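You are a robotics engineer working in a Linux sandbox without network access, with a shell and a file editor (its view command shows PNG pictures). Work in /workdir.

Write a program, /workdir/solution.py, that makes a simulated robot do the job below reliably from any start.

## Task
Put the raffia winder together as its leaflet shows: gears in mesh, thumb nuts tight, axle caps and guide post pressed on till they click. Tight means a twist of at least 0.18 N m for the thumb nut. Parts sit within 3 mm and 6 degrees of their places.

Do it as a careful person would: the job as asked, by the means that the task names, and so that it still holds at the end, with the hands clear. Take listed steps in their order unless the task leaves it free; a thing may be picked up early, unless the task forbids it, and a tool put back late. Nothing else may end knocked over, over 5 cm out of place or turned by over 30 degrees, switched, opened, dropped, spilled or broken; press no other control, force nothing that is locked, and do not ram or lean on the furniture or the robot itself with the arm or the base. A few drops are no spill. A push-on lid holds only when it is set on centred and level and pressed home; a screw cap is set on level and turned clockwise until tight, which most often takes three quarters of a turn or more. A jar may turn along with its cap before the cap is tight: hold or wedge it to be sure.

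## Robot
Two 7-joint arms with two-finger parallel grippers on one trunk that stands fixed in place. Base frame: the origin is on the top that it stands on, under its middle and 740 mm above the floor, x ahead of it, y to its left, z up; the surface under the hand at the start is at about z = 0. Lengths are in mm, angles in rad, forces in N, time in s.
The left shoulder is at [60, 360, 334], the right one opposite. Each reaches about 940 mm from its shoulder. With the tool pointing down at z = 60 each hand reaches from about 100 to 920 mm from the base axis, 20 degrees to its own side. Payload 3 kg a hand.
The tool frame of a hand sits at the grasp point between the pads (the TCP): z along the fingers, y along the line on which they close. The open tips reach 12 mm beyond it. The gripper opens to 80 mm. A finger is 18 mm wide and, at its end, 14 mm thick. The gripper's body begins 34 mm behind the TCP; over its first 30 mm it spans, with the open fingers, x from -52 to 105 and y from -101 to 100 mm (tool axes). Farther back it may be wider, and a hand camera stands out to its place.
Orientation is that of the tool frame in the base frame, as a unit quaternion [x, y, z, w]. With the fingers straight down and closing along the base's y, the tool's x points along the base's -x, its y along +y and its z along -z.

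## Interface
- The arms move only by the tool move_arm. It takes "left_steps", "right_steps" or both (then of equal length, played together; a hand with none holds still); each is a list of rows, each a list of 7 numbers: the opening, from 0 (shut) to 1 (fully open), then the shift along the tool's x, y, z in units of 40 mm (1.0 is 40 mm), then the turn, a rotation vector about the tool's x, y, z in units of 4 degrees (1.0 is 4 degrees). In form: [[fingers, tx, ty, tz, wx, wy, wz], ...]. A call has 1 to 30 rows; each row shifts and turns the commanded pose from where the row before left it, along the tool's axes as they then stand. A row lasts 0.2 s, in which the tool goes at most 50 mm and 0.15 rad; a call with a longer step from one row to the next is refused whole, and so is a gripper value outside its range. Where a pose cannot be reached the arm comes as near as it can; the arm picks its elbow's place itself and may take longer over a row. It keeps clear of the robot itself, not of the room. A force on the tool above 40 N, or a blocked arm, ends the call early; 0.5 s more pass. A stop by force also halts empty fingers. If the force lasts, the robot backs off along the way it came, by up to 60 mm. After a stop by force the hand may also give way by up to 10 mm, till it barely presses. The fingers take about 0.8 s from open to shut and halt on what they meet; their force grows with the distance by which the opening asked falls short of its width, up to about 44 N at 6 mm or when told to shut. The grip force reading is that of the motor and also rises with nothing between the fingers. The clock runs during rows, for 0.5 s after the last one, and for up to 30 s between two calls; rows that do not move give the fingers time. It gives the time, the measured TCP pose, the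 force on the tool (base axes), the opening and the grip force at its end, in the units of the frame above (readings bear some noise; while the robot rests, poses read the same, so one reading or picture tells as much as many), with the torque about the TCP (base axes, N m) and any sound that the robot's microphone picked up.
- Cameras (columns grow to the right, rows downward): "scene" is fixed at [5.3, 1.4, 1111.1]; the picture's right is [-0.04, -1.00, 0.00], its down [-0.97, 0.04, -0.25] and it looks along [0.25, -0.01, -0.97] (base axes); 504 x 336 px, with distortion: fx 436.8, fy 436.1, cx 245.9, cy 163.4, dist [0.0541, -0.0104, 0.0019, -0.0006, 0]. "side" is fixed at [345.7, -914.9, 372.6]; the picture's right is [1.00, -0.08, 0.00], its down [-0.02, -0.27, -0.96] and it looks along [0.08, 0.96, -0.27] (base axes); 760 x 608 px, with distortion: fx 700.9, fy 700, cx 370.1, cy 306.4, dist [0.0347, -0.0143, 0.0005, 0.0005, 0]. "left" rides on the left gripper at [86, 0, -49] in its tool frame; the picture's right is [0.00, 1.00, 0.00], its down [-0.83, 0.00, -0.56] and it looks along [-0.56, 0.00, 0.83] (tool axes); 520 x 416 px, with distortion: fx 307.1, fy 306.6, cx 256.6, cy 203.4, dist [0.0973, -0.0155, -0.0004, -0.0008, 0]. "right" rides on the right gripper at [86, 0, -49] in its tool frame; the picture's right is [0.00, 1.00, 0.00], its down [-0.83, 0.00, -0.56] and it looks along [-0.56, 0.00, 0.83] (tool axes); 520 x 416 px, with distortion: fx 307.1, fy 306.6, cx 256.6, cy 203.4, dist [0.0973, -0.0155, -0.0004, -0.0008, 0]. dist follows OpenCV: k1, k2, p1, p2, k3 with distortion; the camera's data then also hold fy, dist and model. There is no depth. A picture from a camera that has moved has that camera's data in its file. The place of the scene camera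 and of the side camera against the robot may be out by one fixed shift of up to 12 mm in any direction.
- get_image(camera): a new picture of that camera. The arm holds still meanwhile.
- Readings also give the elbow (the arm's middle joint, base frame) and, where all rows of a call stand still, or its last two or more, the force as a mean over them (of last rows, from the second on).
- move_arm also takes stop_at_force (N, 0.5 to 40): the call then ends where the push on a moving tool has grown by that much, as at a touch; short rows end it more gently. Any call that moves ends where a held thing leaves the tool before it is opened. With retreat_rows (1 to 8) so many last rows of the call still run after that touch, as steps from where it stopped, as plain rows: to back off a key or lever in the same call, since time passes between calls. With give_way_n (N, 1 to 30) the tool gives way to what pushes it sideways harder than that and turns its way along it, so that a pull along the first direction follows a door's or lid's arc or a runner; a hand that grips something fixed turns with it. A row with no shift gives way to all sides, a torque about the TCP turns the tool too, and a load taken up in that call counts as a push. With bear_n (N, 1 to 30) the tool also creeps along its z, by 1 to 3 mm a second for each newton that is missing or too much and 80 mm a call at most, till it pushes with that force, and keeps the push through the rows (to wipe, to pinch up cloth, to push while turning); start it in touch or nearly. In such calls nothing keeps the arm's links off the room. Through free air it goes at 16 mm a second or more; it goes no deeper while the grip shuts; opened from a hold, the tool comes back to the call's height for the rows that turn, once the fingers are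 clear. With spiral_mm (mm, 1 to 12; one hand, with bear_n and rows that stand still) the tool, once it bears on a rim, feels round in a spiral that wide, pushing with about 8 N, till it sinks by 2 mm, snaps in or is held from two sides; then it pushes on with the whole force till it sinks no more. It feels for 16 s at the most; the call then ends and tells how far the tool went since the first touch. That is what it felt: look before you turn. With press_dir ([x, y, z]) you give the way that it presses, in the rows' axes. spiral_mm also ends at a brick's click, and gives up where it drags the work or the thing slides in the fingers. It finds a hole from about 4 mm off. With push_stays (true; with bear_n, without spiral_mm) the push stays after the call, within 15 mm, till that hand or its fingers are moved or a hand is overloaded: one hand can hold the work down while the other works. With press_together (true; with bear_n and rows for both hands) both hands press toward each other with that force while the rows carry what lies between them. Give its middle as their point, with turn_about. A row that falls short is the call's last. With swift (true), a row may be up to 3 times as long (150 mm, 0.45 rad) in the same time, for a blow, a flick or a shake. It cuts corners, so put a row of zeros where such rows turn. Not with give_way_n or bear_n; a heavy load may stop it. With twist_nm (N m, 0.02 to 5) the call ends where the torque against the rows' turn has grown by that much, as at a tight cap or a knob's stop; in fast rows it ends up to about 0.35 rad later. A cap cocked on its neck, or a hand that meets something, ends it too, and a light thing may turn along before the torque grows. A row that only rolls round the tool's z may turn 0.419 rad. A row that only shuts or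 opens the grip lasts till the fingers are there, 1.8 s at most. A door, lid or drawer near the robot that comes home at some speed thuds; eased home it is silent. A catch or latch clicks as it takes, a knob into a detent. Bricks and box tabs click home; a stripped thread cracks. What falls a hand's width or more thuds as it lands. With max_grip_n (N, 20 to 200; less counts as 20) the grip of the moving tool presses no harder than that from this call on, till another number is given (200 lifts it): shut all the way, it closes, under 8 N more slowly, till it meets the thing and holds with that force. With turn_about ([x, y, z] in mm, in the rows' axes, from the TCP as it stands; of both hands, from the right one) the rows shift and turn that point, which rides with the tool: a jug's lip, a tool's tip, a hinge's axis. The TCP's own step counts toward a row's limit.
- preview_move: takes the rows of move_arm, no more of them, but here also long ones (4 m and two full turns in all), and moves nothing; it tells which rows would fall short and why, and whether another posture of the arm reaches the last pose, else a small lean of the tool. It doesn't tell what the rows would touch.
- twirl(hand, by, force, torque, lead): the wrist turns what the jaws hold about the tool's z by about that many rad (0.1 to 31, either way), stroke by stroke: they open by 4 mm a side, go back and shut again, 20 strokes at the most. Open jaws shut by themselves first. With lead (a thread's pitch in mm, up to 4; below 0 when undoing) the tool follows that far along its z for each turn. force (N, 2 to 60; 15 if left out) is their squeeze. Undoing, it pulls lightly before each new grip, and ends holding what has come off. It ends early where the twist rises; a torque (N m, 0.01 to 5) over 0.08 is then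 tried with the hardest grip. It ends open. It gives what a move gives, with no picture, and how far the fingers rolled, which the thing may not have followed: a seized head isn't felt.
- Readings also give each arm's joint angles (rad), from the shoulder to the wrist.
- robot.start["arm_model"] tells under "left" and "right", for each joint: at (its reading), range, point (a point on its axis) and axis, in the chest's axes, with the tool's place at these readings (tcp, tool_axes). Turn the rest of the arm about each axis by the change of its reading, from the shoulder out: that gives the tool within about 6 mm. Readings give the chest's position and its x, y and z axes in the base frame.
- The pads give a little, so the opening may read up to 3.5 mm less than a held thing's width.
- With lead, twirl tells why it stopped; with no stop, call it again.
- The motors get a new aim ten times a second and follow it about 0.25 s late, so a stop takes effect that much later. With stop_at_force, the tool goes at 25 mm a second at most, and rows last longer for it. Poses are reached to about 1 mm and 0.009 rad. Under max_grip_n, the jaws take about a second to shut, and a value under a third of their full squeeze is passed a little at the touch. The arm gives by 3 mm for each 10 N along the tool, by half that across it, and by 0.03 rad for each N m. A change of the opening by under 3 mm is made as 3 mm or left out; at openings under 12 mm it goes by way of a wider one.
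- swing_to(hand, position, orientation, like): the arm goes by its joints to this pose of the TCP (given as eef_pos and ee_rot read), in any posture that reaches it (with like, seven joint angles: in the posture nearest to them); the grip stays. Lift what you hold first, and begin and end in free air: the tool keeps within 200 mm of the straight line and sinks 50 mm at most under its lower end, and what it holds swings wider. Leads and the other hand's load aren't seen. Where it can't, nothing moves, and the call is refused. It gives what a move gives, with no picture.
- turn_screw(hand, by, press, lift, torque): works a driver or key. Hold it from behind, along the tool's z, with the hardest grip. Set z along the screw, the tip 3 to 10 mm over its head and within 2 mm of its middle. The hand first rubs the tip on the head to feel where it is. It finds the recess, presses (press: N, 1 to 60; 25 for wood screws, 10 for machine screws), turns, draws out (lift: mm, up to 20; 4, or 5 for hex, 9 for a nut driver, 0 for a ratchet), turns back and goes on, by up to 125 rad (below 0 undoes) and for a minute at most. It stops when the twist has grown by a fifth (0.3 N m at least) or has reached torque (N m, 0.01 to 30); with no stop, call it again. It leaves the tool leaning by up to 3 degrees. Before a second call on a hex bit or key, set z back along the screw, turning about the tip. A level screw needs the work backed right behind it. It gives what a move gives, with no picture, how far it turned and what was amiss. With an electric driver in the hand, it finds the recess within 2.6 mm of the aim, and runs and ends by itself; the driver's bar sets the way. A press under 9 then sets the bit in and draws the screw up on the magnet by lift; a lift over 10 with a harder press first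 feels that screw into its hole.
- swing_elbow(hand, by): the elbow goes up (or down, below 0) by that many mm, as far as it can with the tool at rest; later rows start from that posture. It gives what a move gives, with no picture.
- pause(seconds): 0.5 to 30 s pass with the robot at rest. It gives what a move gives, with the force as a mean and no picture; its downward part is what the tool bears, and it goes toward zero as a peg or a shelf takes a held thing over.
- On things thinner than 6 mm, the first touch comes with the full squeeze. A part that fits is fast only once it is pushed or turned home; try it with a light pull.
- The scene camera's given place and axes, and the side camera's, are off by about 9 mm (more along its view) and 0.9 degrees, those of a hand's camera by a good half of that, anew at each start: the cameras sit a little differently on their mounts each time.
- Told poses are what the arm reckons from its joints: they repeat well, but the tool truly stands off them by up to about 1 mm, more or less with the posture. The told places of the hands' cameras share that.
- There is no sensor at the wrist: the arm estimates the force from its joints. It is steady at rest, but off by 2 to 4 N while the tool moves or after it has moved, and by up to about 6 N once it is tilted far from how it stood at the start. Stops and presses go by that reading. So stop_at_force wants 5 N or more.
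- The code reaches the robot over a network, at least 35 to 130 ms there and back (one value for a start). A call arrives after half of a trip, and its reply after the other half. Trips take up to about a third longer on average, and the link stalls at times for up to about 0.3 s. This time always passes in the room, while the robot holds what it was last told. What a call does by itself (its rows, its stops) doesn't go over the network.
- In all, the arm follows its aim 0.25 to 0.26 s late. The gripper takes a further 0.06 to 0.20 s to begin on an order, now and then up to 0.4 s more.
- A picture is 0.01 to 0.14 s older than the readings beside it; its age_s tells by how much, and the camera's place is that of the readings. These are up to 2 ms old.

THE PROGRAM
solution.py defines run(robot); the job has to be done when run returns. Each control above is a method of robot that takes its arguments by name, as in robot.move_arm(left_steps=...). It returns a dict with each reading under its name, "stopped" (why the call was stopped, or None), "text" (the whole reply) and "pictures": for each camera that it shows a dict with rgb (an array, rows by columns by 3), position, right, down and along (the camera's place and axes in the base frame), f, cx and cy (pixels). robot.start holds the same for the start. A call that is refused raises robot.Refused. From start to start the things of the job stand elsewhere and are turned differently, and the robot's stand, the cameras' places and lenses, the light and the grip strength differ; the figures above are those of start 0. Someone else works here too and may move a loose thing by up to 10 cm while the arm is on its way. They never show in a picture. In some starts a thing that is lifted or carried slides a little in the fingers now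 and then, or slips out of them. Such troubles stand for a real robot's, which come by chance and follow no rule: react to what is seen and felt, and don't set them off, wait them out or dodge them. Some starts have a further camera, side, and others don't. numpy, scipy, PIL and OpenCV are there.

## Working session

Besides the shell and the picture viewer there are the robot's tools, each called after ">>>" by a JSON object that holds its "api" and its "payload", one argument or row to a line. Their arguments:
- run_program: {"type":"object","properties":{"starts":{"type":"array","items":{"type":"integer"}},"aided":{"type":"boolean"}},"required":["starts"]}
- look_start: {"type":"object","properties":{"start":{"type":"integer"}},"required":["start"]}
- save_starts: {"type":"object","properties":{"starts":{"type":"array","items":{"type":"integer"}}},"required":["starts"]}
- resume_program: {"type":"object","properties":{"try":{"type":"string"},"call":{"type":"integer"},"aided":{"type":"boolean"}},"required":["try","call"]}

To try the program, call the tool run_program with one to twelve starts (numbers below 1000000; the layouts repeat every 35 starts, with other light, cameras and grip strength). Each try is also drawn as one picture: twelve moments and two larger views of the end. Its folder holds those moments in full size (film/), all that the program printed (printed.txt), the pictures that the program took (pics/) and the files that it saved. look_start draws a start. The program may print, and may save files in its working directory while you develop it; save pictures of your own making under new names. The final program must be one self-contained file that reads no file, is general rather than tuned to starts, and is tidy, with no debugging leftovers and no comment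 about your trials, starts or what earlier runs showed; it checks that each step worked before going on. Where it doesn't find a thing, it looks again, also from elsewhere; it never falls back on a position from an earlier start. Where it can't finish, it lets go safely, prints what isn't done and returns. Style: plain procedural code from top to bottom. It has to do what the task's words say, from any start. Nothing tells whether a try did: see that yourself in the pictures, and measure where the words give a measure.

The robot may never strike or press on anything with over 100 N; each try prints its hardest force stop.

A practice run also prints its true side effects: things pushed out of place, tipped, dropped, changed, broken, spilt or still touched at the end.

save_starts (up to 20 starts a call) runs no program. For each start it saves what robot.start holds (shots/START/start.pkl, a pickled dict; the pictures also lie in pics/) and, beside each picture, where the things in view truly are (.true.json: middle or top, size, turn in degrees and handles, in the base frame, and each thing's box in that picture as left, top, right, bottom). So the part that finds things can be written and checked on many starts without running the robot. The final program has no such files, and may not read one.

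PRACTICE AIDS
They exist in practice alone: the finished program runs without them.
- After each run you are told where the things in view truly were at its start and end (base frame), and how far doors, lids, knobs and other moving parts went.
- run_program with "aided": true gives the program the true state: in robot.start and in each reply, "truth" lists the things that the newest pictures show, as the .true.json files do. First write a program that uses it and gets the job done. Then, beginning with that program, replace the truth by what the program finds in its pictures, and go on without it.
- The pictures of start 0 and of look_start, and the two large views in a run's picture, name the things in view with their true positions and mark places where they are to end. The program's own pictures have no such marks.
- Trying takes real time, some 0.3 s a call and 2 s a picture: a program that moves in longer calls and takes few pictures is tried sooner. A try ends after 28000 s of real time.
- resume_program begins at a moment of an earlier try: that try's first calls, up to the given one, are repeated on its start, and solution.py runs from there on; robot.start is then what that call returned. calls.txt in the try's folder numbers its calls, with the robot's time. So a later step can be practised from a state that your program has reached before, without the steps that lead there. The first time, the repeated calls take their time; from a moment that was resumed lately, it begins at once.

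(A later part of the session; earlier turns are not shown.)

```bash
cd /workdir && cat src/g_steps.py
```

```text
# ------------------------------------------------------------------------------ fitting the parts

def job_for(place, height, yaws=range(0, 360, 15), along=None, **more):
    """Where a part is to sit: on the pin at this place of the base, its underside at this height."""
    top = PINS[place][1] if place in PINS else 18
    seats = [compose(state['kit']['right'], upright([0, along or place, height], yaw)) for yaw in yaws]
    return dict(seats=seats, tip=top, entry=top, lowest=top - PALM_ROOM, slack=3, tilts=(0, 12, 25)) | more


def seat_for(hand, seat):
    """A seat as the given hand finds it."""
    return compose(state['kit'][hand], compose(inverse(state['kit']['right']), seat))


def has_sagged(hand):
    """Whether the held part has slid so far that the fingers are on a thinner piece of it."""
    return grip_width(hand) < state['load'][hand]['width'] - 6


def bring_over(hand, job):
    """Takes the held part to just above its pin and measures part and base there; gives the seat, or None."""
    load = state['load'][hand]
    for _, seat in seat_options(hand, load, job, cloud_of(all_things()), {})[:5]:
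        seat = seat_for(hand, seat)
        if not has_sagged(hand) and travel(hand, hover(seat, load['grip'], job)):
            view = look(hand)
            check_grip(hand, view)
            held = dict(kind=load['kind'], pose=compose(view['tool'], load['grip']))
            kit, _ = fit_pose([view], 'base', state['kit'][hand], np.array([0.5, 0.5, 0.2, 0, 0, 0.1]),
                              state['fitted'] + state['loose'] + [held])
            return compose(kit, compose(inverse(state['kit'][hand]), seat))
    return None


def underside(hand):
    return placed(tool_pose(hand), state['load'][hand]['grip'][0])[2]


def lower(hand, seat, job):
    """Feels the held part down its pin, circling on the tip and turning on teeth or a square.

    Tells whether to let go: the part is down, or it is on the pin and can be neither steered nor lifted off.
    """
    grip, twists, spirals = state['load'][hand]['grip'], list(job.get('twists', ())), [2.5, 4]
    above = compose(shifted(seat, UP * (job['entry'] + 4 - seat[0][2])), inverse(grip))
    move(hand, [hover(seat, grip, job)], step=12)
    if not move(hand, [above], step=5, rest=1, stop_at_force=14)['stopped']:
        settle(hand, above)
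    depth = tool_at(seat, grip, job['lowest'] + 1.5)[0][2]
    while tool_pose(hand)[0][2] > depth + job['slack']:
        tool = tool_pose(hand)
        move(hand, [shifted(tool, UP * (depth - 1.5 - tool[0][2]))], step=3, stop_at_force=14)
        part = compose(tool_pose(hand), grip)
        threaded = part[0][2] < job['entry'] - 4
        if tool_pose(hand)[0][2] < depth + job['slack'] or threaded and has_sagged(hand):
            break
        if threaded and twists:
            lifted = [shifted(part, 3 * UP), (part[0] + 3 * UP, turn(z=twists.pop(0)) @ seat[1])]
            move(hand, [compose(pose, inverse(grip)) for pose in lifted], step=12, rest=1)
        elif spirals:
            move(hand, [], rest=2, bear_n=9, spiral_mm=spirals.pop(0), press_dir=(-UP @ tool[1]).tolist())
        else:
            clear = shifted(tool_pose(hand), UP * (job['tip'] + 25 - underside(hand)))
            return bool(move(hand, [clear], step=5, stop_at_force=25)['stopped'])
    return True


def rolls(opening, *angles):
    """Rows that only roll the tool; positive angles are clockwise from above."""
    return [[opening / 80, 0, 0, 0, 0, 0, angle / 4] for angle in angles]


def screw(hand, seat):
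    """Spins a thumb nut down with a light grip, then turns it with a firm one; tells whether it has got tight.

    It is tight when the twist ends two strokes running.
    """
    end = seat[0] + UP * (TIPS - 2), turn(z=-48) @ tool_pose(hand)[1]
    spin = 3 * (rolls(34, 0, -24, -24, -24, -24) + rolls(22.5, 0, 24, 24, 24, 24))
    regrip = rolls(34, 0, -24, -24, 0, 0, 6, 6, 0) + rolls(0, 0, 0, 0)
    state['opening'][hand], jams = 34, 0

    def play(rows, **options):
        stopped = str(call('move_arm', **{hand + '_steps': rows}, **options)['stopped'] or '')
        empty = grip_width(hand) < 15
        if stopped or options:
            set_opening(hand, 34)
            move(hand, [end])
        return 'empty' if empty else 'tight' if 'torque' in stopped else 'jammed' if stopped else 'free'

    if move(hand, [end], stop_at_force=20)['stopped']:
        return False
    for spins in (8, 1, 1, 1, 1, 1, 1, 2, 2):
        results = [play(spin) for _ in range(spins)]
        for _ in range(2):
            results += [play(regrip), play(rolls(0, *[3] * 8), twist_nm=TIGHT)]
        jams += results.count('jammed')
        if results.count('tight') == 2 or 'empty' in results or jams > 2:
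            break
    return results.count('tight') == 2


def press(hand):
    """Presses the held cap or post on, the second time harder, until it clicks."""
    for force in (22, 34):
        if not state['clicked']:
            move(hand, [shifted(tool_pose(hand), -20 * UP)], step=2, stop_at_force=force)
            move(hand, [], rest=2)


def push_home(hand, top):
    """Presses on the top of a cap or the post with the shut fingertips until it clicks."""
    cloud, now = cloud_of(all_things()), tool_pose(hand)[1]
    above = min(((top + UP * (TIPS + 20), tool_axes(yaw)) for yaw in range(0, 360, 15)), key=lambda pose: (
        pose_cost(hand, shifted(pose, -24 * UP), 0, cloud) + np.linalg.norm(turn_vector(now.T @ pose[1])) / 90))
    state['loose'].append(dict(kind='cap', pose=upright(top - height_of('cap') * UP)))
    arrived = travel(hand, above, 0)
    state['loose'].pop()
    for _ in range(2):
        if arrived and not state['clicked']:
            move(hand, [shifted(above, -42 * UP)], step=4, stop_at_force=39)
            move(hand, [above], step=10, rest=1)
    move(hand, [shifted(tool_pose(hand), 25 * UP)], step=20)
    set_opening(hand, 40)


def on_pin(view, kind, seat, rises):
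    """The pose, so far above its seat, at which a view best shows a part on its pin, and its outline's match."""
    period = SHAPES[kind].get('period', 0)
    yaws = np.arange(0, period, 45 / SHAPES[kind].get('teeth', 6)) if period and kind in LOOSE else [0]
    pose, _ = search_pose([view], kind, seat, mesh([0], [0], rises), yaws, all_things())
    return fit_pose([view], kind, pose, np.array([0.4, 0.4, 0.5, 0, 0, 4 * bool(period)]), all_things())


def on_seat(view, kind, seat):
    """The pose of a part that a view shows on its seat rather than higher up its pin, or None."""
    pose, match = on_pin(view, kind, seat, range(-2, 3))
    higher, higher_match = on_pin(view, kind, seat, range(6, 19))
    return pose if match > 0.25 and (match > higher_match - 0.1 or higher[0][2] < seat[0][2] + 4) else None


def stuck_on_pin(view, kind, seat):
    """Whether a view shows a part that has stayed above its seat; if so, it is listed as one to be picked up."""
    pose, _ = on_pin(view, kind, seat, range(5, 30))
    stuck = score_of(view, kind, pose, all_things()) > DOUBTFUL
    if stuck:
        state['loose'].append(dict(kind=kind, pose=pose, score=1, eye=view['camera'][0]))
        state['to find'].discard(kind)
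    return stuck


def confirm(hand, kind, seat):
    """Looks whether a part sits on its seat, if need be also from elsewhere, and lists it as fitted if so."""
    views = []
    for side in (None, 0, -80):
        view = look(hand) if side is None else view_of(seat[0], 220, side, (0, -12, 12, 28))
        views += [view] * bool(view)
        pose = view and on_seat(view, kind, seat)
        if pose:
            state['fitted'].append(dict(kind=kind, pose=pose))
            return True
    if not any(stuck_on_pin(view, kind, seat) for view in views):
        note_fall(kind, seat[0])
    return False


def put_back(hand):
    """Leaves whatever a hand holds on the nearest free place of the table."""
    load = state['load'][hand]
    if load:
        part = dict(kind=load['kind'], pose=compose(tool_pose(hand), load['grip']))
        set_down(hand, best_spots(part, hand, load, part['pose'][0], lambda left: 0)[1])


def deliver(hand, job):
    """Takes the held part down its pin and lets go; gives where it is, or None if it has had to be put back."""
    for _ in range(2):
        seat = bring_over(hand, job)
        if seat and lower(hand, seat, job):
            if state['load'][hand]['kind'] in PRESSED:
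                press(hand)
            return upright(seat[0], yaw_of(let_go(hand)['pose'][1]))
    put_back(hand)
    return None


def caught_by_pin(hand, load, job):
    """The seat of a part that has been lost near its pin and has dropped down it, or None."""
    kind, seat, opening = load['kind'], seat_for(hand, job['seats'][0]), min(load['width'] + 8, 80)
    away = np.linalg.norm((compose(tool_pose(hand), load['grip'])[0] - seat[0])[:2])
    if away < 8:
        set_opening(hand, opening)
        rise(hand, job['tip'])
    elif away > 120 or not any(travel(hand, hover(option, load['grip'], job), opening)
                               for _, option in seat_options(hand, load, job, cloud_of(all_things()), {})[:5]):
        return None
    view = look(hand)
    pose = on_seat(view, kind, seat)
    if pose and score_of(view, kind, pose, all_things()) > DOUBTFUL - 0.1:
        state['to find'].discard(kind)
        return seat
    stuck_on_pin(view, kind, seat)
    return None


def install(kind, job):
    """One attempt to take a part from the table to its seat; tells whether it sits there."""
    hand = fetch(kind, job)
    state['clicked'], load, seat = False, state['load'][hand], None
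    with contextlib.suppress(Slip):
        seat = deliver(hand, job)
    if not seat and kind in state['to find']:
        seat = caught_by_pin(hand, load, job)
    if not seat:
        return False
    tight = kind != 'nut' or screw(hand, seat)
    rise(hand, max(job['tip'], seat[0][2] + height_of(kind)))
    seat = shifted(seat, -UP * job.get('sinks', 0))
    if kind in PRESSED and not state['clicked']:
        push_home(hand, seat[0] + UP * height_of(kind))
    if not confirm(hand, kind, seat):
        return False
    if not tight or kind in PRESSED and not state['clicked']:
        raise Trouble(f'the {kind} does not ' + ('click' if tight else 'get tight'))
    return True


def fit(kind, job):
    """Fits a part, beginning anew if it jams or is lost on the way."""
    for _ in range(8):
        with contextlib.suppress(Slip):
            if install(kind, job):
                return
    raise Trouble(f'the {kind} does not get to its seat')


def yaw_on_base(kind):
    part = next(part for part in state['fitted'] if part['kind'] == kind)
    return yaw_of(state['kit']['right'][1].T @ part['pose'][1])


def meshing_yaws(kind, neighbour):
    """The yaws at which a gear's gaps take the teeth of the gear before it."""
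    own, other = (360 / SHAPES[gear]['teeth'] for gear in (kind, neighbour))
    phase = (yaw_on_base(neighbour) + 90) / other
    return 90 + (0.5 - phase + np.arange(SHAPES[kind]['teeth'])) * own


def job_of(kind, place):
    if kind in ('bush', 'spool'):
        return job_for(place, 18)
    if kind == 'small gear':
        return job_for(place, 28, [90, -90])
    if kind == 'middle gear':
        return job_for(place, 28, meshing_yaws(kind, 'small gear'), twists=(2.5, -2.5, 5, -5, 7.5, -7.5, 10, -10))
    if kind == 'large gear':
        yaws = [yaw for yaw in meshing_yaws(kind, 'middle gear') if abs(wrap(yaw, 90)) <= 9]
        return job_for(place, 28, yaws, twists=(2, -2, 4, -4, 6, -6, 8, -8))
    if kind == 'pillar':
        return job_for(place, 18, entry=52.5)
    if kind == 'guard':
        return job_for(place, 46, [0], along=-53, entry=52.5, lowest=0)
    if kind == 'nut':
        return job_for(place, 58, tilts=(0,), swing=(-48, 48), slack=1.6, sinks=6)
    if kind == 'wheel':
        return job_for(place, 53.7, [-90 + wrap(yaw_on_base('large gear'), 90)], twists=(2, -2, 4, -4, 6, -6))
    if kind == 'reel':
        return job_for(place, 53.5, entry=126, twists=(12, 24, 36, 48, 60, 72, 84))
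    if kind == 'core':
        return job_for(place, 59, entry=106)
    if kind == 'flange':
        return job_for(place, 107)
    if kind == 'cap':
        return job_for(place, PINS[place][1] - 8, tilts=(0,), lowest=0, sinks=4.5)
    return job_for(place, 4, tilts=(0,), entry=13, sinks=4)


STEPS = [('bush', TALL_AXLE), ('bush', SHORT_AXLE), ('bush', MEDIUM_AXLE), ('small gear', TALL_AXLE),
         ('middle gear', SHORT_AXLE), ('large gear', MEDIUM_AXLE), ('pillar', NEAR_STUD), ('pillar', FAR_STUD),
         ('guard', TALL_AXLE), ('nut', FAR_STUD), ('nut', NEAR_STUD), ('wheel', MEDIUM_AXLE), ('reel', TALL_AXLE),
         ('core', TALL_AXLE), ('flange', TALL_AXLE), ('cap', TALL_AXLE), ('cap', MEDIUM_AXLE), ('spool', WOODEN_PIN),
         ('post', POST_HOLE)]


def begin(robot):
    state.clear()
    state.update({'robot': robot, 'reading': robot.start, 'fitted': [], 'last seen': {}, 'no good': [], 'mount': {},
                  'fix': dict.fromkeys(HANDS, np.zeros(6)), 'opening': dict.fromkeys(HANDS, 80), 'clicked': False,
                  'load': dict.fromkeys(HANDS), 'parked': dict.fromkeys(HANDS, False), 'fallen': set(),
                  'to find': set(), 'elusive': set(), 'touches': 0})
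    for hand in HANDS:
        state['mount'][hand] = compose(inverse(tool_pose(hand)), make_view(robot.start['pictures'][hand])['told'])


def run(robot):
    begin(robot)
    try:
        survey()
        for kind, place in STEPS:
            fit(kind, job_of(kind, place))
        print('The winder is put together.')
    except (Trouble, robot.Refused) as trouble:
        print(f'Stopped: {trouble}. Not fitted:', ', '.join(kind for kind, _ in STEPS[len(state['fitted']):]))
    for hand, action in itertools.product(HANDS, (put_back, park)):
        try:
            action(hand)
        except (Trouble, robot.Refused) as trouble:
            print(f'While clearing the {hand} hand: {trouble}.')
```

```bash
cd /workdir && wc -l solution.py && grep -n -E "open\(|pickle|truth|DEV|RESUME|UNTIL" solution.py; python -m py_compile solution.py && cp solution.py solution_final_v2.py.txt && mkdir -p bak_059 && cp src/*.py bak_059/ && df -h /workdir | tail -1
```

```text
2154 solution.py
/dev/vda        252G  6.1G   76G   8% /
```

>>> {"api": "run_program", "payload": {
  "starts": [250,251,252,253,254,255,256,257,258,259,260,261]
}}

```text
start 250: the program ran to its end; ended at 1006 s after 498 calls; force stops 1, the hardest at 40 N; side effects: none; picture: runs/059_start250/film.png
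truly, at the start (base frame, mm): brass bush middle [251.0, 100.0, 5.0], turned 133.0 degrees; brass bush middle [236.0, -19.0, 5.0], turned -168.0 degrees; brass bush middle [252.0, 33.0, 5.0], turned 66.0 degrees; large gear middle [336.0, -316.0, 20.0], turned 20.0 degrees; small gear middle [288.0, -100.0, 20.0], turned -148.0 degrees; middle gear middle [526.0, -461.0, 9.0], turned 135.0 degrees; pillar middle [211.0, 69.0, 14.0], turned 87.0 degrees; pillar middle [306.0, 64.0, 14.0], turned 85.0 degrees; gear guard middle [500.0, -35.0, 15.0], turned -90.0 degrees; hand wheel middle [536.0, -329.0, 20.0], turned -3.0 degrees; reel middle [148.0, -37.0, 27.0], turned 48.0 degrees; card core middle [288.0, 282.0, 24.0], turned 68.0 degrees; top flange middle [304.0, 357.0, 9.0], turned -18.0 degrees; small raffia spool middle [532.0, 280.0, 25.0], turned 46.0 degrees; thumb nut middle [442.0, -39.0, 7.0], turned 146.0 degrees; thumb nut middle [150.0, -165.0, 7.0], turned -128.0 degrees
truly, at the end (base frame, mm): brass bush middle [385.0, -130.0, 23.0], turned 74.0 degrees; brass bush middle [385.0, -37.0, 23.0], turned -95.0 degrees; brass bush middle [385.0, -76.0, 23.0], turned 97.0 degrees; large gear middle [385.0, -130.0, 48.0], turned 83.0 degrees; small gear middle [385.0, -37.0, 48.0], turned 76.0 degrees; middle gear middle [385.0, -76.0, 37.0], turned 76.0 degrees; pillar middle [385.0, 17.0, 32.0], turned 84.0 degrees; pillar middle [385.0, -193.0, 32.0], turned 144.0 degrees; gear guard middle [384.0, -89.0, 49.0], turned -90.0 degrees; hand wheel middle [384.0, -130.0, 74.0], turned -97.0 degrees; reel middle [385.0, -37.0, 80.0], turned 76.0 degrees; card core middle [386.0, -38.0, 83.0], turned 14.0 degrees; top flange middle [385.0, -37.0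, 115.0], turned -66.0 degrees; small raffia spool middle [386.0, 112.0, 43.0], turned -60.0 degrees; thumb nut middle [385.0, -193.0, 59.0], turned 109.0 degrees; thumb nut middle [385.0, 17.0, 59.0], turned -132.0 degrees
The winder is put together.

start 251: the program ran to its end; ended at 4314 s after 1366 calls; force stops 0; side effects: none; picture: runs/059_start251/film.png
truly, at the start (base frame, mm): brass bush middle [322.0, 106.0, 5.0], turned 74.0 degrees; brass bush middle [469.0, 349.0, 5.0], turned 112.0 degrees; brass bush middle [461.0, 19.0, 5.0], turned 39.0 degrees; large gear middle [253.0, -157.0, 20.0], turned -164.0 degrees; small gear middle [137.0, 153.0, 20.0], turned -62.0 degrees; middle gear middle [281.0, 222.0, 9.0], turned -113.0 degrees; pillar middle [234.0, 434.0, 14.0], turned -90.0 degrees; pillar middle [306.0, -81.0, 14.0], turned 43.0 degrees; gear guard middle [500.0, 65.0, 15.0], turned -90.0 degrees; hand wheel middle [420.0, -156.0, 20.0], turned 62.0 degrees; reel middle [320.0, 362.0, 27.0], turned -35.0 degrees; card core middle [350.0, 515.0, 24.0], turned -143.0 degrees; top flange middle [164.0, 40.0, 9.0], turned -137.0 degrees; small raffia spool middle [546.0, 409.0, 25.0], turned 95.0 degrees; thumb nut middle [304.0, -242.0, 7.0], turned 119.0 degrees; thumb nut middle [296.0, -5.0, 7.0], turned -140.0 degrees
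truly, at the end (base frame, mm): brass bush middle [385.0, -30.0, 23.0], turned -66.0 degrees; brass bush middle [385.0, 63.0, 23.0], turned 24.0 degrees; brass bush middle [385.0, 24.0, 23.0], turned -21.0 degrees; large gear middle [385.0, -30.0, 48.0], turned -180.0 degrees; small gear middle [385.0, 63.0, 48.0], turned -90.0 degrees; middle gear middle [385.0, 24.0, 37.0], turned -135.0 degrees; pillar middle [385.0, -93.0, 32.0], turned 117.0 degrees; pillar middle [385.0, 117.0, 32.0], turned 73.0 degrees; gear guard middle [385.0, 13.0, 49.0], turned -90.0 degrees; hand wheel middle [420.0, -156.0, 20.0], turned 62.0 degrees; reel middle [320.0, 362.0, 27.0], turned -35.0 degrees; card core middle [350.0, 515.0, 24.0], turned -143.0 degrees; top flange middle [238.0, 60.0, 9.0], turned -53.0 degrees; small raffia spool middle [546.0, 409.0, 25.0], turned 95.0 degrees; thumb nut middle [215.0, -70.0, 7.0], turned -74.0 degrees; thumb nut middle [385.0, -93.0, 59.0], turned -88.0 degrees
The nut has slipped from the fingers.
The flange has slipped from the fingers.
The flange has slipped from the fingers.
The flange has slipped from the fingers.
Stopped: the nut does not stay in the fingers. Not fitted: nut, wheel, reel, core, flange, cap, cap, spool, post

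start 252: the program ran to its end; ended at 1713 s after 707 calls; force stops 0; side effects: none; picture: runs/059_start252/film.png
truly, at the start (base frame, mm): brass bush middle [346.0, 1.0, 5.0], turned 156.0 degrees; brass bush middle [229.0, 172.0, 5.0], turned 10.0 degrees; brass bush middle [174.0, 70.0, 5.0], turned -129.0 degrees; large gear middle [10.0, -177.0, 20.0], turned 65.0 degrees; small gear middle [242.0, -160.0, 20.0], turned 85.0 degrees; middle gear middle [85.0, 143.0, 9.0], turned -31.0 degrees; pillar middle [467.0, 254.0, 14.0], turned -80.0 degrees; pillar middle [384.0, 30.0, 14.0], turned -170.0 degrees; gear guard middle [400.0, -25.0, 15.0], turned -135.0 degrees; hand wheel middle [100.0, -68.0, 20.0], turned -55.0 degrees; reel middle [656.0, 239.0, 27.0], turned -140.0 degrees; card core middle [417.0, 439.0, 24.0], turned -30.0 degrees; top flange middle [308.0, 286.0, 9.0], turned 118.0 degrees; small raffia spool middle [534.0, 443.0, 25.0], turned -50.0 degrees; thumb nut middle [-62.0, -55.0, 7.0], turned 138.0 degrees; thumb nut middle [146.0, -222.0, 7.0], turned 100.0 degrees
truly, at the end (base frame, mm): brass bush middle [251.0, -11.0, 23.0], turned 128.0 degrees; brass bush middle [317.0, 55.0, 23.0], turned -155.0 degrees; large gear middle [251.0, -11.0, 48.0], turned 41.0 degrees; small gear middle [317.0, 55.0, 48.0], turned 33.0 degrees; middle gear middle [289.0, 28.0, 37.0], turned -61.0 degrees; pillar middle [356.0, 93.0, 32.0], turned -80.0 degrees; pillar middle [207.0, -55.0, 32.0], turned 133.0 degrees; gear guard middle [281.0, 20.0, 49.0], turned -135.0 degrees; hand wheel middle [251.0, -11.0, 74.0], turned -139.0 degrees; reel middle [316.0, 55.0, 80.0], turned -147.0 degrees; card core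 middle [316.0, 55.0, 83.0], turned -60.0 degrees; top flange middle [317.0, 55.0, 115.0], turned 73.0 degrees; small raffia spool middle [424.0, 161.0, 43.0], turned -50.0 degrees; thumb nut middle [355.0, 93.0, 59.0], turned -24.0 degrees; thumb nut middle [206.0, -55.0, 59.0], turned 59.0 degrees; axle cap middle [251.0, -11.0, 80.0], turned -162.0 degrees
The pillar has slipped from the fingers.
The nut has slipped from the fingers.
The winder is put together.

start 253: the program ran to its end; ended at 1175 s after 599 calls; force stops 2, the hardest at 40 N; side effects: none; picture: runs/059_start253/film.png
truly, at the start (base frame, mm): brass bush middle [219.0, -205.0, 5.0], turned 117.0 degrees; brass bush middle [355.0, 234.0, 5.0], turned 3.0 degrees; brass bush middle [491.0, 108.0, 5.0], turned -158.0 degrees; large gear middle [233.0, -7.0, 20.0], turned -169.0 degrees; small gear middle [277.0, 112.0, 20.0], turned 98.0 degrees; middle gear middle [213.0, -275.0, 9.0], turned -133.0 degrees; pillar middle [296.0, -82.0, 14.0], turned -73.0 degrees; pillar middle [123.0, 177.0, 14.0], turned -143.0 degrees; gear guard middle [500.0, -35.0, 15.0], turned -90.0 degrees; hand wheel middle [429.0, -311.0, 20.0], turned -171.0 degrees; reel middle [241.0, 355.0, 27.0], turned -113.0 degrees; card core middle [325.0, 419.0, 24.0], turned -137.0 degrees; top flange middle [607.0, 330.0, 9.0], turned -93.0 degrees; small raffia spool middle [459.0, 226.0, 25.0], turned -14.0 degrees; thumb nut middle [229.0, -99.0, 7.0], turned -158.0 degrees; thumb nut middle [347.0, -415.0, 7.0], turned 68.0 degrees
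truly, at the end (base frame, mm): brass bush middle [385.0, -76.0, 23.0], turned 89.0 degrees; brass bush middle [385.0, -37.0, 23.0], turned -16.0 degrees; brass bush middle [385.0, -130.0, 23.0], turned -174.0 degrees; large gear middle [385.0, -130.0, 48.0], turned -177.0 degrees; small gear middle [385.0, -37.0, 48.0], turned 96.0 degrees; middle gear middle [385.0, -76.0, 37.0], turned -50.0 degrees; pillar middle [385.0, 17.0, 32.0], turned -103.0 degrees; pillar middle [385.0, -193.0, 32.0], turned -142.0 degrees; gear guard middle [384.0, -88.0, 49.0], turned -90.0 degrees; hand wheel middle [385.0, -130.0, 74.0], turned -86.0 degrees; reel middle [385.0, -37.0, 80.0], turned -86.0 degrees; card core middle [384.0, -37.0, 83.0], turned 164.0 degrees; top flange middle [385.0, -37.0, 115.0], turned -153.0 degrees; small raffia spool middle [384.0, 112.0, 43.0], turned -89.0 degrees; thumb nut middle [385.0, -193.0, 59.0], turned -172.0 degrees; thumb nut middle [385.0, 17.0, 59.0], turned 169.0 degrees
The winder is put together.

start 254: the program ran to its end; ended at 950 s after 492 calls; force stops 0; side effects: none; picture: runs/059_start254/film.png
truly, at the start (base frame, mm): brass bush middle [252.0, 170.0, 5.0], turned -52.0 degrees; brass bush middle [317.0, -26.0, 5.0], turned 106.0 degrees; brass bush middle [303.0, -111.0, 5.0], turned -122.0 degrees; large gear middle [398.0, -470.0, 20.0], turned 113.0 degrees; small gear middle [165.0, -229.0, 20.0], turned 65.0 degrees; middle gear middle [281.0, 67.0, 9.0], turned 94.0 degrees; pillar middle [172.0, 56.0, 14.0], turned -76.0 degrees; pillar middle [206.0, 180.0, 14.0], turned 152.0 degrees; gear guard middle [500.0, -35.0, 15.0], turned -90.0 degrees; hand wheel middle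 [485.0, -263.0, 20.0], turned -167.0 degrees; reel middle [527.0, 378.0, 27.0], turned 94.0 degrees; card core middle [131.0, 168.0, 24.0], turned -27.0 degrees; top flange middle [400.0, 351.0, 9.0], turned -12.0 degrees; small raffia spool middle [533.0, 228.0, 25.0], turned -62.0 degrees; thumb nut middle [267.0, -53.0, 7.0], turned 30.0 degrees; thumb nut middle [528.0, -402.0, 7.0], turned 167.0 degrees
truly, at the end (base frame, mm): brass bush middle [385.0, -76.0, 23.0], turned -82.0 degrees; brass bush middle [385.0, -130.0, 23.0], turned -148.0 degrees; brass bush middle [385.0, -37.0, 23.0], turned -158.0 degrees; large gear middle [385.0, -130.0, 48.0], turned -177.0 degrees; small gear middle [385.0, -37.0, 48.0], turned 87.0 degrees; middle gear middle [385.0, -76.0, 37.0], turned 66.0 degrees; pillar middle [385.0, 17.0, 32.0], turned -76.0 degrees; pillar middle [385.0, -192.0, 32.0], turned 77.0 degrees; gear guard middle [385.0, -87.0, 49.0], turned -90.0 degrees; hand wheel middle [385.0, -130.0, 74.0], turned -87.0 degrees; reel middle [385.0, -37.0, 80.0], turned 85.0 degrees; card core middle [386.0, -37.0, 83.0], turned 3.0 degrees; top flange middle [385.0, -37.0, 115.0], turned -73.0 degrees; small raffia spool middle [385.0, 113.0, 43.0], turned -107.0 degrees; thumb nut middle [385.0, 17.0, 59.0], turned 104.0 degrees; thumb nut middle [385.0, -193.0, 59.0], turned -114.0 degrees
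The winder is put together.

start 255: the program ran to its end; ended at 1053 s after 550 calls; force stops 0; side effects: none; picture: runs/059_start255/film.png
truly, at the start (base frame, mm): brass bush middle [207.0, -79.0, 5.0], turned 73.0 degrees; brass bush middle [187.0, 26.0, 5.0], turned 106.0 degrees; brass bush middle [251.0, -175.0, 5.0], turned 124.0 degrees; large gear middle [100.0, -232.0, 20.0], turned -66.0 degrees; small gear middle [249.0, 224.0, 20.0], turned -82.0 degrees; middle gear middle [414.0, -522.0, 9.0], turned -172.0 degrees; pillar middle [454.0, 148.0, 14.0], turned -67.0 degrees; pillar middle [87.0, -58.0, 14.0], turned 21.0 degrees; gear guard middle [450.0, -85.0, 15.0], turned -90.0 degrees; hand wheel middle [432.0, -310.0, 20.0], turned 100.0 degrees; reel middle [142.0, 231.0, 27.0], turned -120.0 degrees; card core middle [138.0, 79.0, 24.0], turned 103.0 degrees; top flange middle [332.0, 154.0, 9.0], turned 134.0 degrees; small raffia spool middle [400.0, 257.0, 25.0], turned -94.0 degrees; thumb nut middle [356.0, -389.0, 7.0], turned -11.0 degrees; thumb nut middle [302.0, -406.0, 7.0], turned -171.0 degrees
truly, at the end (base frame, mm): brass bush middle [335.0, -87.0, 23.0], turned 71.0 degrees; brass bush middle [335.0, -126.0, 23.0], turned 40.0 degrees; brass bush middle [335.0, -180.0, 23.0], turned 80.0 degrees; large gear middle [335.0, -180.0, 48.0], turned -2.0 degrees; small gear middle [335.0, -87.0, 48.0], turned -96.0 degrees; middle gear middle [335.0, -126.0, 37.0], turned 163.0 degrees; pillar middle [335.0, -33.0, 32.0], turned -97.0 degrees; pillar middle [335.0, -242.0, 32.0], turned 81.0 degrees; gear guard middle [335.0, -138.0, 49.0], turned -90.0 degrees; hand wheel middle [335.0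, -180.0, 74.0], turned -92.0 degrees; reel middle [335.0, -87.0, 80.0], turned -96.0 degrees; card core middle [335.0, -87.0, 83.0], turned 163.0 degrees; top flange middle [335.0, -87.0, 115.0], turned 147.0 degrees; small raffia spool middle [335.0, 62.0, 43.0], turned 160.0 degrees; thumb nut middle [335.0, -243.0, 59.0], turned 47.0 degrees; thumb nut middle [335.0, -33.0, 59.0], turned -44.0 degrees
The winder is put together.

start 256: the program ran to its end; ended at 985 s after 517 calls; force stops 0; side effects: none; picture: runs/059_start256/film.png
truly, at the start (base frame, mm): brass bush middle [339.0, 275.0, 5.0], turned -151.0 degrees; brass bush middle [316.0, 140.0, 5.0], turned 86.0 degrees; brass bush middle [449.0, -37.0, 5.0], turned -128.0 degrees; large gear middle [156.0, -230.0, 20.0], turned -35.0 degrees; small gear middle [222.0, -48.0, 20.0], turned 140.0 degrees; middle gear middle [261.0, -214.0, 9.0], turned 44.0 degrees; pillar middle [301.0, 11.0, 14.0], turned -36.0 degrees; pillar middle [279.0, -101.0, 14.0], turned 149.0 degrees; gear guard middle [500.0, -85.0, 15.0], turned -90.0 degrees; hand wheel middle [435.0, -361.0, 20.0], turned 100.0 degrees; reel middle [332.0, 204.0, 27.0], turned 33.0 degrees; card core middle [109.0, -44.0, 24.0], turned -97.0 degrees; top flange middle [515.0, 248.0, 9.0], turned -26.0 degrees; small raffia spool middle [341.0, 353.0, 25.0], turned 167.0 degrees; thumb nut middle [538.0, -502.0, 7.0], turned -121.0 degrees; thumb nut middle [501.0, -453.0, 7.0], turned -111.0 degrees
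truly, at the end (base frame, mm): brass bush middle [385.0, -126.0, 23.0], turned -151.0 degrees; brass bush middle [385.0, -87.0, 23.0], turned 97.0 degrees; brass bush middle [385.0, -180.0, 23.0], turned -81.0 degrees; large gear middle [385.0, -180.0, 48.0], turned 2.0 degrees; small gear middle [385.0, -87.0, 48.0], turned 95.0 degrees; middle gear middle [385.0, -126.0, 37.0], turned 43.0 degrees; pillar middle [385.0, -33.0, 32.0], turned -7.0 degrees; pillar middle [385.0, -243.0, 32.0], turned -120.0 degrees; gear guard middle [386.0, -139.0, 49.0], turned -90.0 degrees; hand wheel middle [385.0, -180.0, 74.0], turned -88.0 degrees; reel middle [385.0, -87.0, 80.0], turned 96.0 degrees; card core middle [385.0, -86.0, 83.0], turned -52.0 degrees; top flange middle [385.0, -87.0, 115.0], turned -72.0 degrees; small raffia spool middle [385.0, 64.0, 43.0], turned 77.0 degrees; thumb nut middle [385.0, -33.0, 59.0], turned 17.0 degrees; thumb nut middle [385.0, -243.0, 59.0], turned -42.0 degrees
The winder is put together.

start 257: the program ran to its end; ended at 1222 s after 615 calls; force stops 2, the hardest at 40 N; side effects: none; picture: runs/059_start257/film.png
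truly, at the start (base frame, mm): brass bush middle [254.0, -150.0, 5.0], turned 4.0 degrees; brass bush middle [389.0, 271.0, 5.0], turned 133.0 degrees; brass bush middle [288.0, 190.0, 5.0], turned -17.0 degrees; large gear middle [92.0, -146.0, 20.0], turned -159.0 degrees; small gear middle [274.0, 25.0, 20.0], turned 12.0 degrees; middle gear middle [193.0, -173.0, 9.0], turned -96.0 degrees; pillar middle [670.0, 259.0, 14.0], turned -32.0 degrees; pillar middle [227.0, 170.0, 14.0], turned 2.0 degrees; gear guard middle [500.0, 15.0, 15.0], turned -90.0 degrees; hand wheel middle [357.0, -238.0, 20.0], turned -79.0 degrees; reel middle [206.0, 113.0, 27.0], turned 91.0 degrees; card core middle [176.0, 257.0, 24.0], turned -144.0 degrees; top flange middle [317.0, 359.0, 9.0], turned -78.0 degrees; small raffia spool middle [472.0, 341.0, 25.0], turned 1.0 degrees; thumb nut middle [310.0, -319.0, 7.0], turned 71.0 degrees; thumb nut middle [307.0, -428.0, 7.0], turned 136.0 degrees
truly, at the end (base frame, mm): brass bush middle [385.0, 13.0, 23.0], turned 114.0 degrees; brass bush middle [385.0, -80.0, 23.0], turned 159.0 degrees; brass bush middle [385.0, -26.0, 23.0], turned -63.0 degrees; large gear middle [385.0, -80.0, 48.0], turned 87.0 degrees; small gear middle [385.0, 13.0, 48.0], turned -95.0 degrees; middle gear middle [385.0, -26.0, 37.0], turned -86.0 degrees; pillar middle [385.0, -143.0, 32.0], turned 173.0 degrees; pillar middle [385.0, 68.0, 32.0], turned 38.0 degrees; gear guard middle [384.0, -38.0, 49.0], turned -90.0 degrees; hand wheel middle [385.0, -80.0, 74.0], turned -93.0 degrees; reel middle [385.0, 13.0, 80.0], turned 88.0 degrees; card core middle [385.0, 13.0, 83.0], turned -160.0 degrees; top flange middle [385.0, 13.0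, 115.0], turned -122.0 degrees; small raffia spool middle [384.0, 163.0, 43.0], turned -30.0 degrees; thumb nut middle [385.0, -143.0, 59.0], turned 100.0 degrees; thumb nut middle [385.0, 67.0, 59.0], turned -87.0 degrees
The winder is put together.

start 258: the program ran to its end; ended at 1167 s after 595 calls; force stops 1, the hardest at 40 N; side effects: none; picture: runs/059_start258/film.png
truly, at the start (base frame, mm): brass bush middle [431.0, 205.0, 5.0], turned 163.0 degrees; brass bush middle [212.0, 217.0, 5.0], turned 160.0 degrees; brass bush middle [486.0, -216.0, 5.0], turned 1.0 degrees; large gear middle [182.0, -304.0, 20.0], turned 19.0 degrees; small gear middle [166.0, 48.0, 20.0], turned -157.0 degrees; middle gear middle [241.0, -124.0, 9.0], turned -85.0 degrees; pillar middle [514.0, 111.0, 14.0], turned 115.0 degrees; pillar middle [309.0, -126.0, 14.0], turned -77.0 degrees; gear guard middle [500.0, -35.0, 15.0], turned -90.0 degrees; hand wheel middle [399.0, -321.0, 20.0], turned 143.0 degrees; reel middle [322.0, 214.0, 27.0], turned 43.0 degrees; card core middle [371.0, 355.0, 24.0], turned -61.0 degrees; top flange middle [261.0, 344.0, 9.0], turned 82.0 degrees; small raffia spool middle [606.0, 257.0, 25.0], turned 55.0 degrees; thumb nut middle [329.0, -470.0, 7.0], turned -138.0 degrees; thumb nut middle [319.0, -65.0, 7.0], turned 110.0 degrees
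truly, at the end (base frame, mm): brass bush middle [385.0, -130.0, 23.0], turned 174.0 degrees; brass bush middle [385.0, -37.0, 23.0], turned 25.0 degrees; large gear middle [385.0, -130.0, 48.0], turned 89.0 degrees; middle gear middle [385.0, -76.0, 37.0], turned -114.0 degrees; pillar middle [385.0, -193.0, 32.0], turned 134.0 degrees; pillar middle [385.0, 18.0, 32.0], turned -16.0 degrees; gear guard middle [386.0, -88.0, 49.0], turned -90.0 degrees; hand wheel middle [385.0, -130.0, 74.0], turned -91.0 degrees; reel middle [385.0, -37.0, 80.0], turned 89.0 degrees; card core middle [385.0, -38.0, 83.0], turned -121.0 degrees; top flange middle [385.0, -37.0, 115.0], turned 36.0 degrees; small raffia spool middle [385.0, 113.0, 43.0], turned 85.0 degrees; thumb nut middle [385.0, 17.0, 59.0], turned -40.0 degrees; thumb nut middle [385.0, -193.0, 59.0], turned -105.0 degrees; axle cap middle [385.0, -130.0, 80.0], turned -76.0 degrees; axle cap middle [385.0, -37.0, 136.0], turned 165.0 degrees
The winder is put together.

start 259: the program ran to its end; ended at 1183 s after 600 calls; force stops 0; side effects: none; picture: runs/059_start259/film.png
truly, at the start (base frame, mm): brass bush middle [177.0, -173.0, 5.0], turned -158.0 degrees; brass bush middle [306.0, 34.0, 5.0], turned -61.0 degrees; brass bush middle [304.0, 144.0, 5.0], turned -95.0 degrees; large gear middle [82.0, -231.0, 20.0], turned -132.0 degrees; small gear middle [267.0, 238.0, 20.0], turned -159.0 degrees; middle gear middle [275.0, -81.0, 9.0], turned -167.0 degrees; pillar middle [303.0, -10.0, 14.0], turned 148.0 degrees; pillar middle [492.0, 350.0, 14.0], turned 20.0 degrees; gear guard middle [500.0, 65.0, 15.0], turned -90.0 degrees; hand wheel middle [507.0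, -300.0, 20.0], turned 62.0 degrees; reel middle [226.0, 470.0, 27.0], turned -148.0 degrees; card core middle [333.0, 368.0, 24.0], turned 124.0 degrees; top flange middle [410.0, 446.0, 9.0], turned -157.0 degrees; small raffia spool middle [411.0, 300.0, 25.0], turned 96.0 degrees; thumb nut middle [298.0, -264.0, 7.0], turned 138.0 degrees; thumb nut middle [262.0, 128.0, 7.0], turned 172.0 degrees
truly, at the end (base frame, mm): brass bush middle [385.0, -30.0, 23.0], turned 128.0 degrees; brass bush middle [385.0, 24.0, 23.0], turned -152.0 degrees; brass bush middle [385.0, 63.0, 23.0], turned -110.0 degrees; large gear middle [385.0, -30.0, 48.0], turned -91.0 degrees; small gear middle [385.0, 63.0, 48.0], turned -100.0 degrees; middle gear middle [385.0, 24.0, 37.0], turned 162.0 degrees; pillar middle [385.0, 117.0, 32.0], turned 177.0 degrees; pillar middle [385.0, -93.0, 32.0], turned -86.0 degrees; gear guard middle [385.0, 11.0, 49.0], turned -90.0 degrees; hand wheel middle [385.0, -30.0, 74.0], turned -91.0 degrees; reel middle [385.0, 63.0, 80.0], turned 168.0 degrees; card core middle [384.0, 63.0, 83.0], turned 49.0 degrees; top flange middle [384.0, 63.0, 115.0], turned 128.0 degrees; small raffia spool middle [385.0, 212.0, 43.0], turned 52.0 degrees; thumb nut middle [385.0, 117.0, 59.0], turned -92.0 degrees; thumb nut middle [385.0, -93.0, 59.0], turned -130.0 degrees
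The winder is put together.

start 260: the program ran to its end; ended at 1210 s after 607 calls; force stops 0; side effects: none; picture: runs/059_start260/film.png
truly, at the start (base frame, mm): brass bush middle [306.0, -290.0, 5.0], turned -25.0 degrees; brass bush middle [265.0, -16.0, 5.0], turned -1.0 degrees; brass bush middle [458.0, -328.0, 5.0], turned -173.0 degrees; large gear middle [172.0, -15.0, 20.0], turned 72.0 degrees; small gear middle [216.0, -267.0, 20.0], turned -100.0 degrees; middle gear middle [262.0, -78.0, 9.0], turned -86.0 degrees; pillar middle [140.0, -164.0, 14.0], turned -170.0 degrees; pillar middle [345.0, 91.0, 14.0], turned -32.0 degrees; gear guard middle [500.0, -135.0, 15.0], turned -90.0 degrees; hand wheel middle [92.0, -498.0, 20.0], turned 97.0 degrees; reel middle [268.0, 47.0, 27.0], turned 63.0 degrees; card core middle [140.0, 143.0, 24.0], turned 136.0 degrees; top flange middle [257.0, 159.0, 9.0], turned 160.0 degrees; small raffia spool middle [482.0, 227.0, 25.0], turned -108.0 degrees; thumb nut middle [348.0, -582.0, 7.0], turned -94.0 degrees; thumb nut middle [317.0, -390.0, 7.0], turned 109.0 degrees
truly, at the end (base frame, mm): brass bush middle [385.0, -230.0, 23.0], turned 20.0 degrees; brass bush middle [385.0, -176.0, 23.0], turned 11.0 degrees; brass bush middle [385.0, -137.0, 23.0], turned -141.0 degrees; large gear middle [385.0, -230.0, 48.0], turned 95.0 degrees; small gear middle [385.0, -137.0, 48.0], turned 32.0 degrees; middle gear middle [385.0, -176.0, 37.0], turned -120.0 degrees; pillar middle [385.0, -293.0, 32.0], turned 69.0 degrees; pillar middle [385.0, -83.0, 32.0], turned -65.0 degrees; gear guard middle [385.0, -188.0, 49.0], turned -90.0 degrees; hand wheel middle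 [386.0, -230.0, 74.0], turned -84.0 degrees; reel middle [385.0, -137.0, 80.0], turned 33.0 degrees; card core middle [385.0, -137.0, 83.0], turned 136.0 degrees; top flange middle [385.0, -137.0, 115.0], turned 115.0 degrees; small raffia spool middle [385.0, 13.0, 43.0], turned 147.0 degrees; thumb nut middle [385.0, -293.0, 59.0], turned -27.0 degrees; thumb nut middle [385.0, -83.0, 59.0], turned 137.0 degrees
The pillar has slipped from the fingers.
The winder is put together.

start 261: the program ran to its end; ended at 1219 s after 627 calls; force stops 1, the hardest at 40 N; side effects: none; picture: runs/059_start261/film.png
truly, at the start (base frame, mm): brass bush middle [319.0, 256.0, 5.0], turned -87.0 degrees; brass bush middle [285.0, 65.0, 5.0], turned 46.0 degrees; brass bush middle [292.0, -59.0, 5.0], turned 8.0 degrees; large gear middle [418.0, -400.0, 20.0], turned -65.0 degrees; small gear middle [177.0, -65.0, 20.0], turned -171.0 degrees; middle gear middle [106.0, -160.0, 9.0], turned 35.0 degrees; pillar middle [347.0, 297.0, 14.0], turned -7.0 degrees; pillar middle [331.0, -254.0, 14.0], turned 75.0 degrees; gear guard middle [500.0, -35.0, 15.0], turned -90.0 degrees; hand wheel middle [470.0, -268.0, 20.0], turned -61.0 degrees; reel middle [128.0, 228.0, 27.0], turned -87.0 degrees; card core middle [482.0, 255.0, 24.0], turned -143.0 degrees; top flange middle [231.0, 144.0, 9.0], turned 61.0 degrees; small raffia spool middle [508.0, 330.0, 25.0], turned 152.0 degrees; thumb nut middle [179.0, -128.0, 7.0], turned 85.0 degrees; thumb nut middle [221.0, -301.0, 7.0], turned -75.0 degrees
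truly, at the end (base frame, mm): brass bush middle [385.0, -130.0, 23.0], turned -127.0 degrees; brass bush middle [385.0, -37.0, 23.0], turned 29.0 degrees; brass bush middle [385.0, -76.0, 23.0], turned 52.0 degrees; large gear middle [385.0, -130.0, 48.0], turned 2.0 degrees; small gear middle [385.0, -37.0, 48.0], turned 93.0 degrees; middle gear middle [385.0, -76.0, 37.0], turned -70.0 degrees; pillar middle [385.0, -192.0, 32.0], turned 28.0 degrees; pillar middle [385.0, 17.0, 32.0], turned 104.0 degrees; gear guard middle [385.0, -87.0, 49.0], turned -90.0 degrees; hand wheel middle [386.0, -129.0, 74.0], turned -88.0 degrees; reel middle [385.0, -37.0, 80.0], turned -87.0 degrees; card core middle [385.0, -37.0, 83.0], turned -83.0 degrees; top flange middle [385.0, -37.0, 115.0], turned 68.0 degrees; small raffia spool middle [386.0, 113.0, 43.0], turned 121.0 degrees; thumb nut middle [385.0, -193.0, 59.0], turned 113.0 degrees; thumb nut middle [385.0, 17.0, 59.0], turned 27.0 degrees
The guard has slipped from the fingers.
The wheel has slipped from the fingers.
The winder is put together.
```

```bash
cd /workdir && ls runs/059_start251 runs/059_start251/film; ls runs/059_start251/pics | wc -l; cat runs/059_start251/printed.txt; head -c 1500 runs/059_start251/calls.txt; wc runs/059_start251/calls.txt
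```

```text
runs/059_start251:
calls.txt
film
film.png
pics
printed.txt
solution.py

runs/059_start251/film:
00_0s.png
01_74s.png
02_192s.png
03_302s.png
04_602s.png
05_1018s.png
06_1437s.png
07_1998s.png
08_2750s.png
09_3231s.png
10_3782s.png
11_4314s.png
444
The nut has slipped from the fingers.
The flange has slipped from the fingers.
The flange has slipped from the fingers.
The flange has slipped from the fingers.
Stopped: the nut does not stay in the fingers. Not fitted: nut, wheel, reel, core, flange, cap, cap, spool, post
1 1.2 s move_arm
2 1.3 s preview_move
3 3.5 s move_arm
4 5.6 s move_arm
5 7.8 s move_arm
6 9.4 s move_arm
7 10.5 s swing_elbow
8 10.6 s preview_move
9 13.3 s move_arm
10 13.4 s get_image
11 13.6 s preview_move
12 16.4 s move_arm
13 16.4 s get_image
14 16.6 s preview_move
15 18.6 s move_arm
16 20.6 s move_arm
17 21.7 s move_arm
18 21.7 s get_image
19 21.9 s preview_move
20 23.9 s move_arm
21 25.9 s move_arm
22 27.9 s move_arm
23 29.1 s move_arm
24 29.3 s preview_move
25 31.4 s move_arm
26 33.4 s move_arm
27 35.4 s move_arm
28 37.0 s move_arm
29 37.1 s get_image
30 37.2 s preview_move
31 39.8 s move_arm
32 39.9 s get_image
33 40.0 s preview_move
34 42.8 s move_arm
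35 42.9 s get_image
36 43.4 s preview_move
37 47.2 s move_arm
38 47.2 s get_image
39 47.4 s preview_move
40 49.8 s move_arm
41 49.9 s get_image
42 50.0 s preview_move
43 52.4 s move_arm
44 52.5 s get_image
45 52.6 s preview_move
46 55.4 s move_arm
47 55.5 s get_image
48 55.6 s preview_move
49 58.0 s move_arm
50 58.1 s get_image
51 62.5 s preview_move
52 64.5 s move_arm
53 66.6 s move_arm
54 68.6 s move_arm
55 70.6 s move_arm
56 72.0 s move_arm
57 72.1 s preview_move
58 74.1 s move_arm
59 76.1 s move_arm
60 78.1 s move_arm
61 80.1 s move_arm
62 81.1 s move_arm
63 81.1 s get_image
64 81.4 s preview_move
65 83.8 s move_arm
66 83.9 s get_image
67 84.1 s preview_move
68 86.5 s move_arm
69 86.5 s get_image
70 86.7 s preview_move
71 89.1 s move_arm
72 89.2 s get_image
73 89.3 s preview_move
74 91.7 s move_arm
75 91.8 s get_i 1366  5464 30918 runs/059_start251/calls.txt
```

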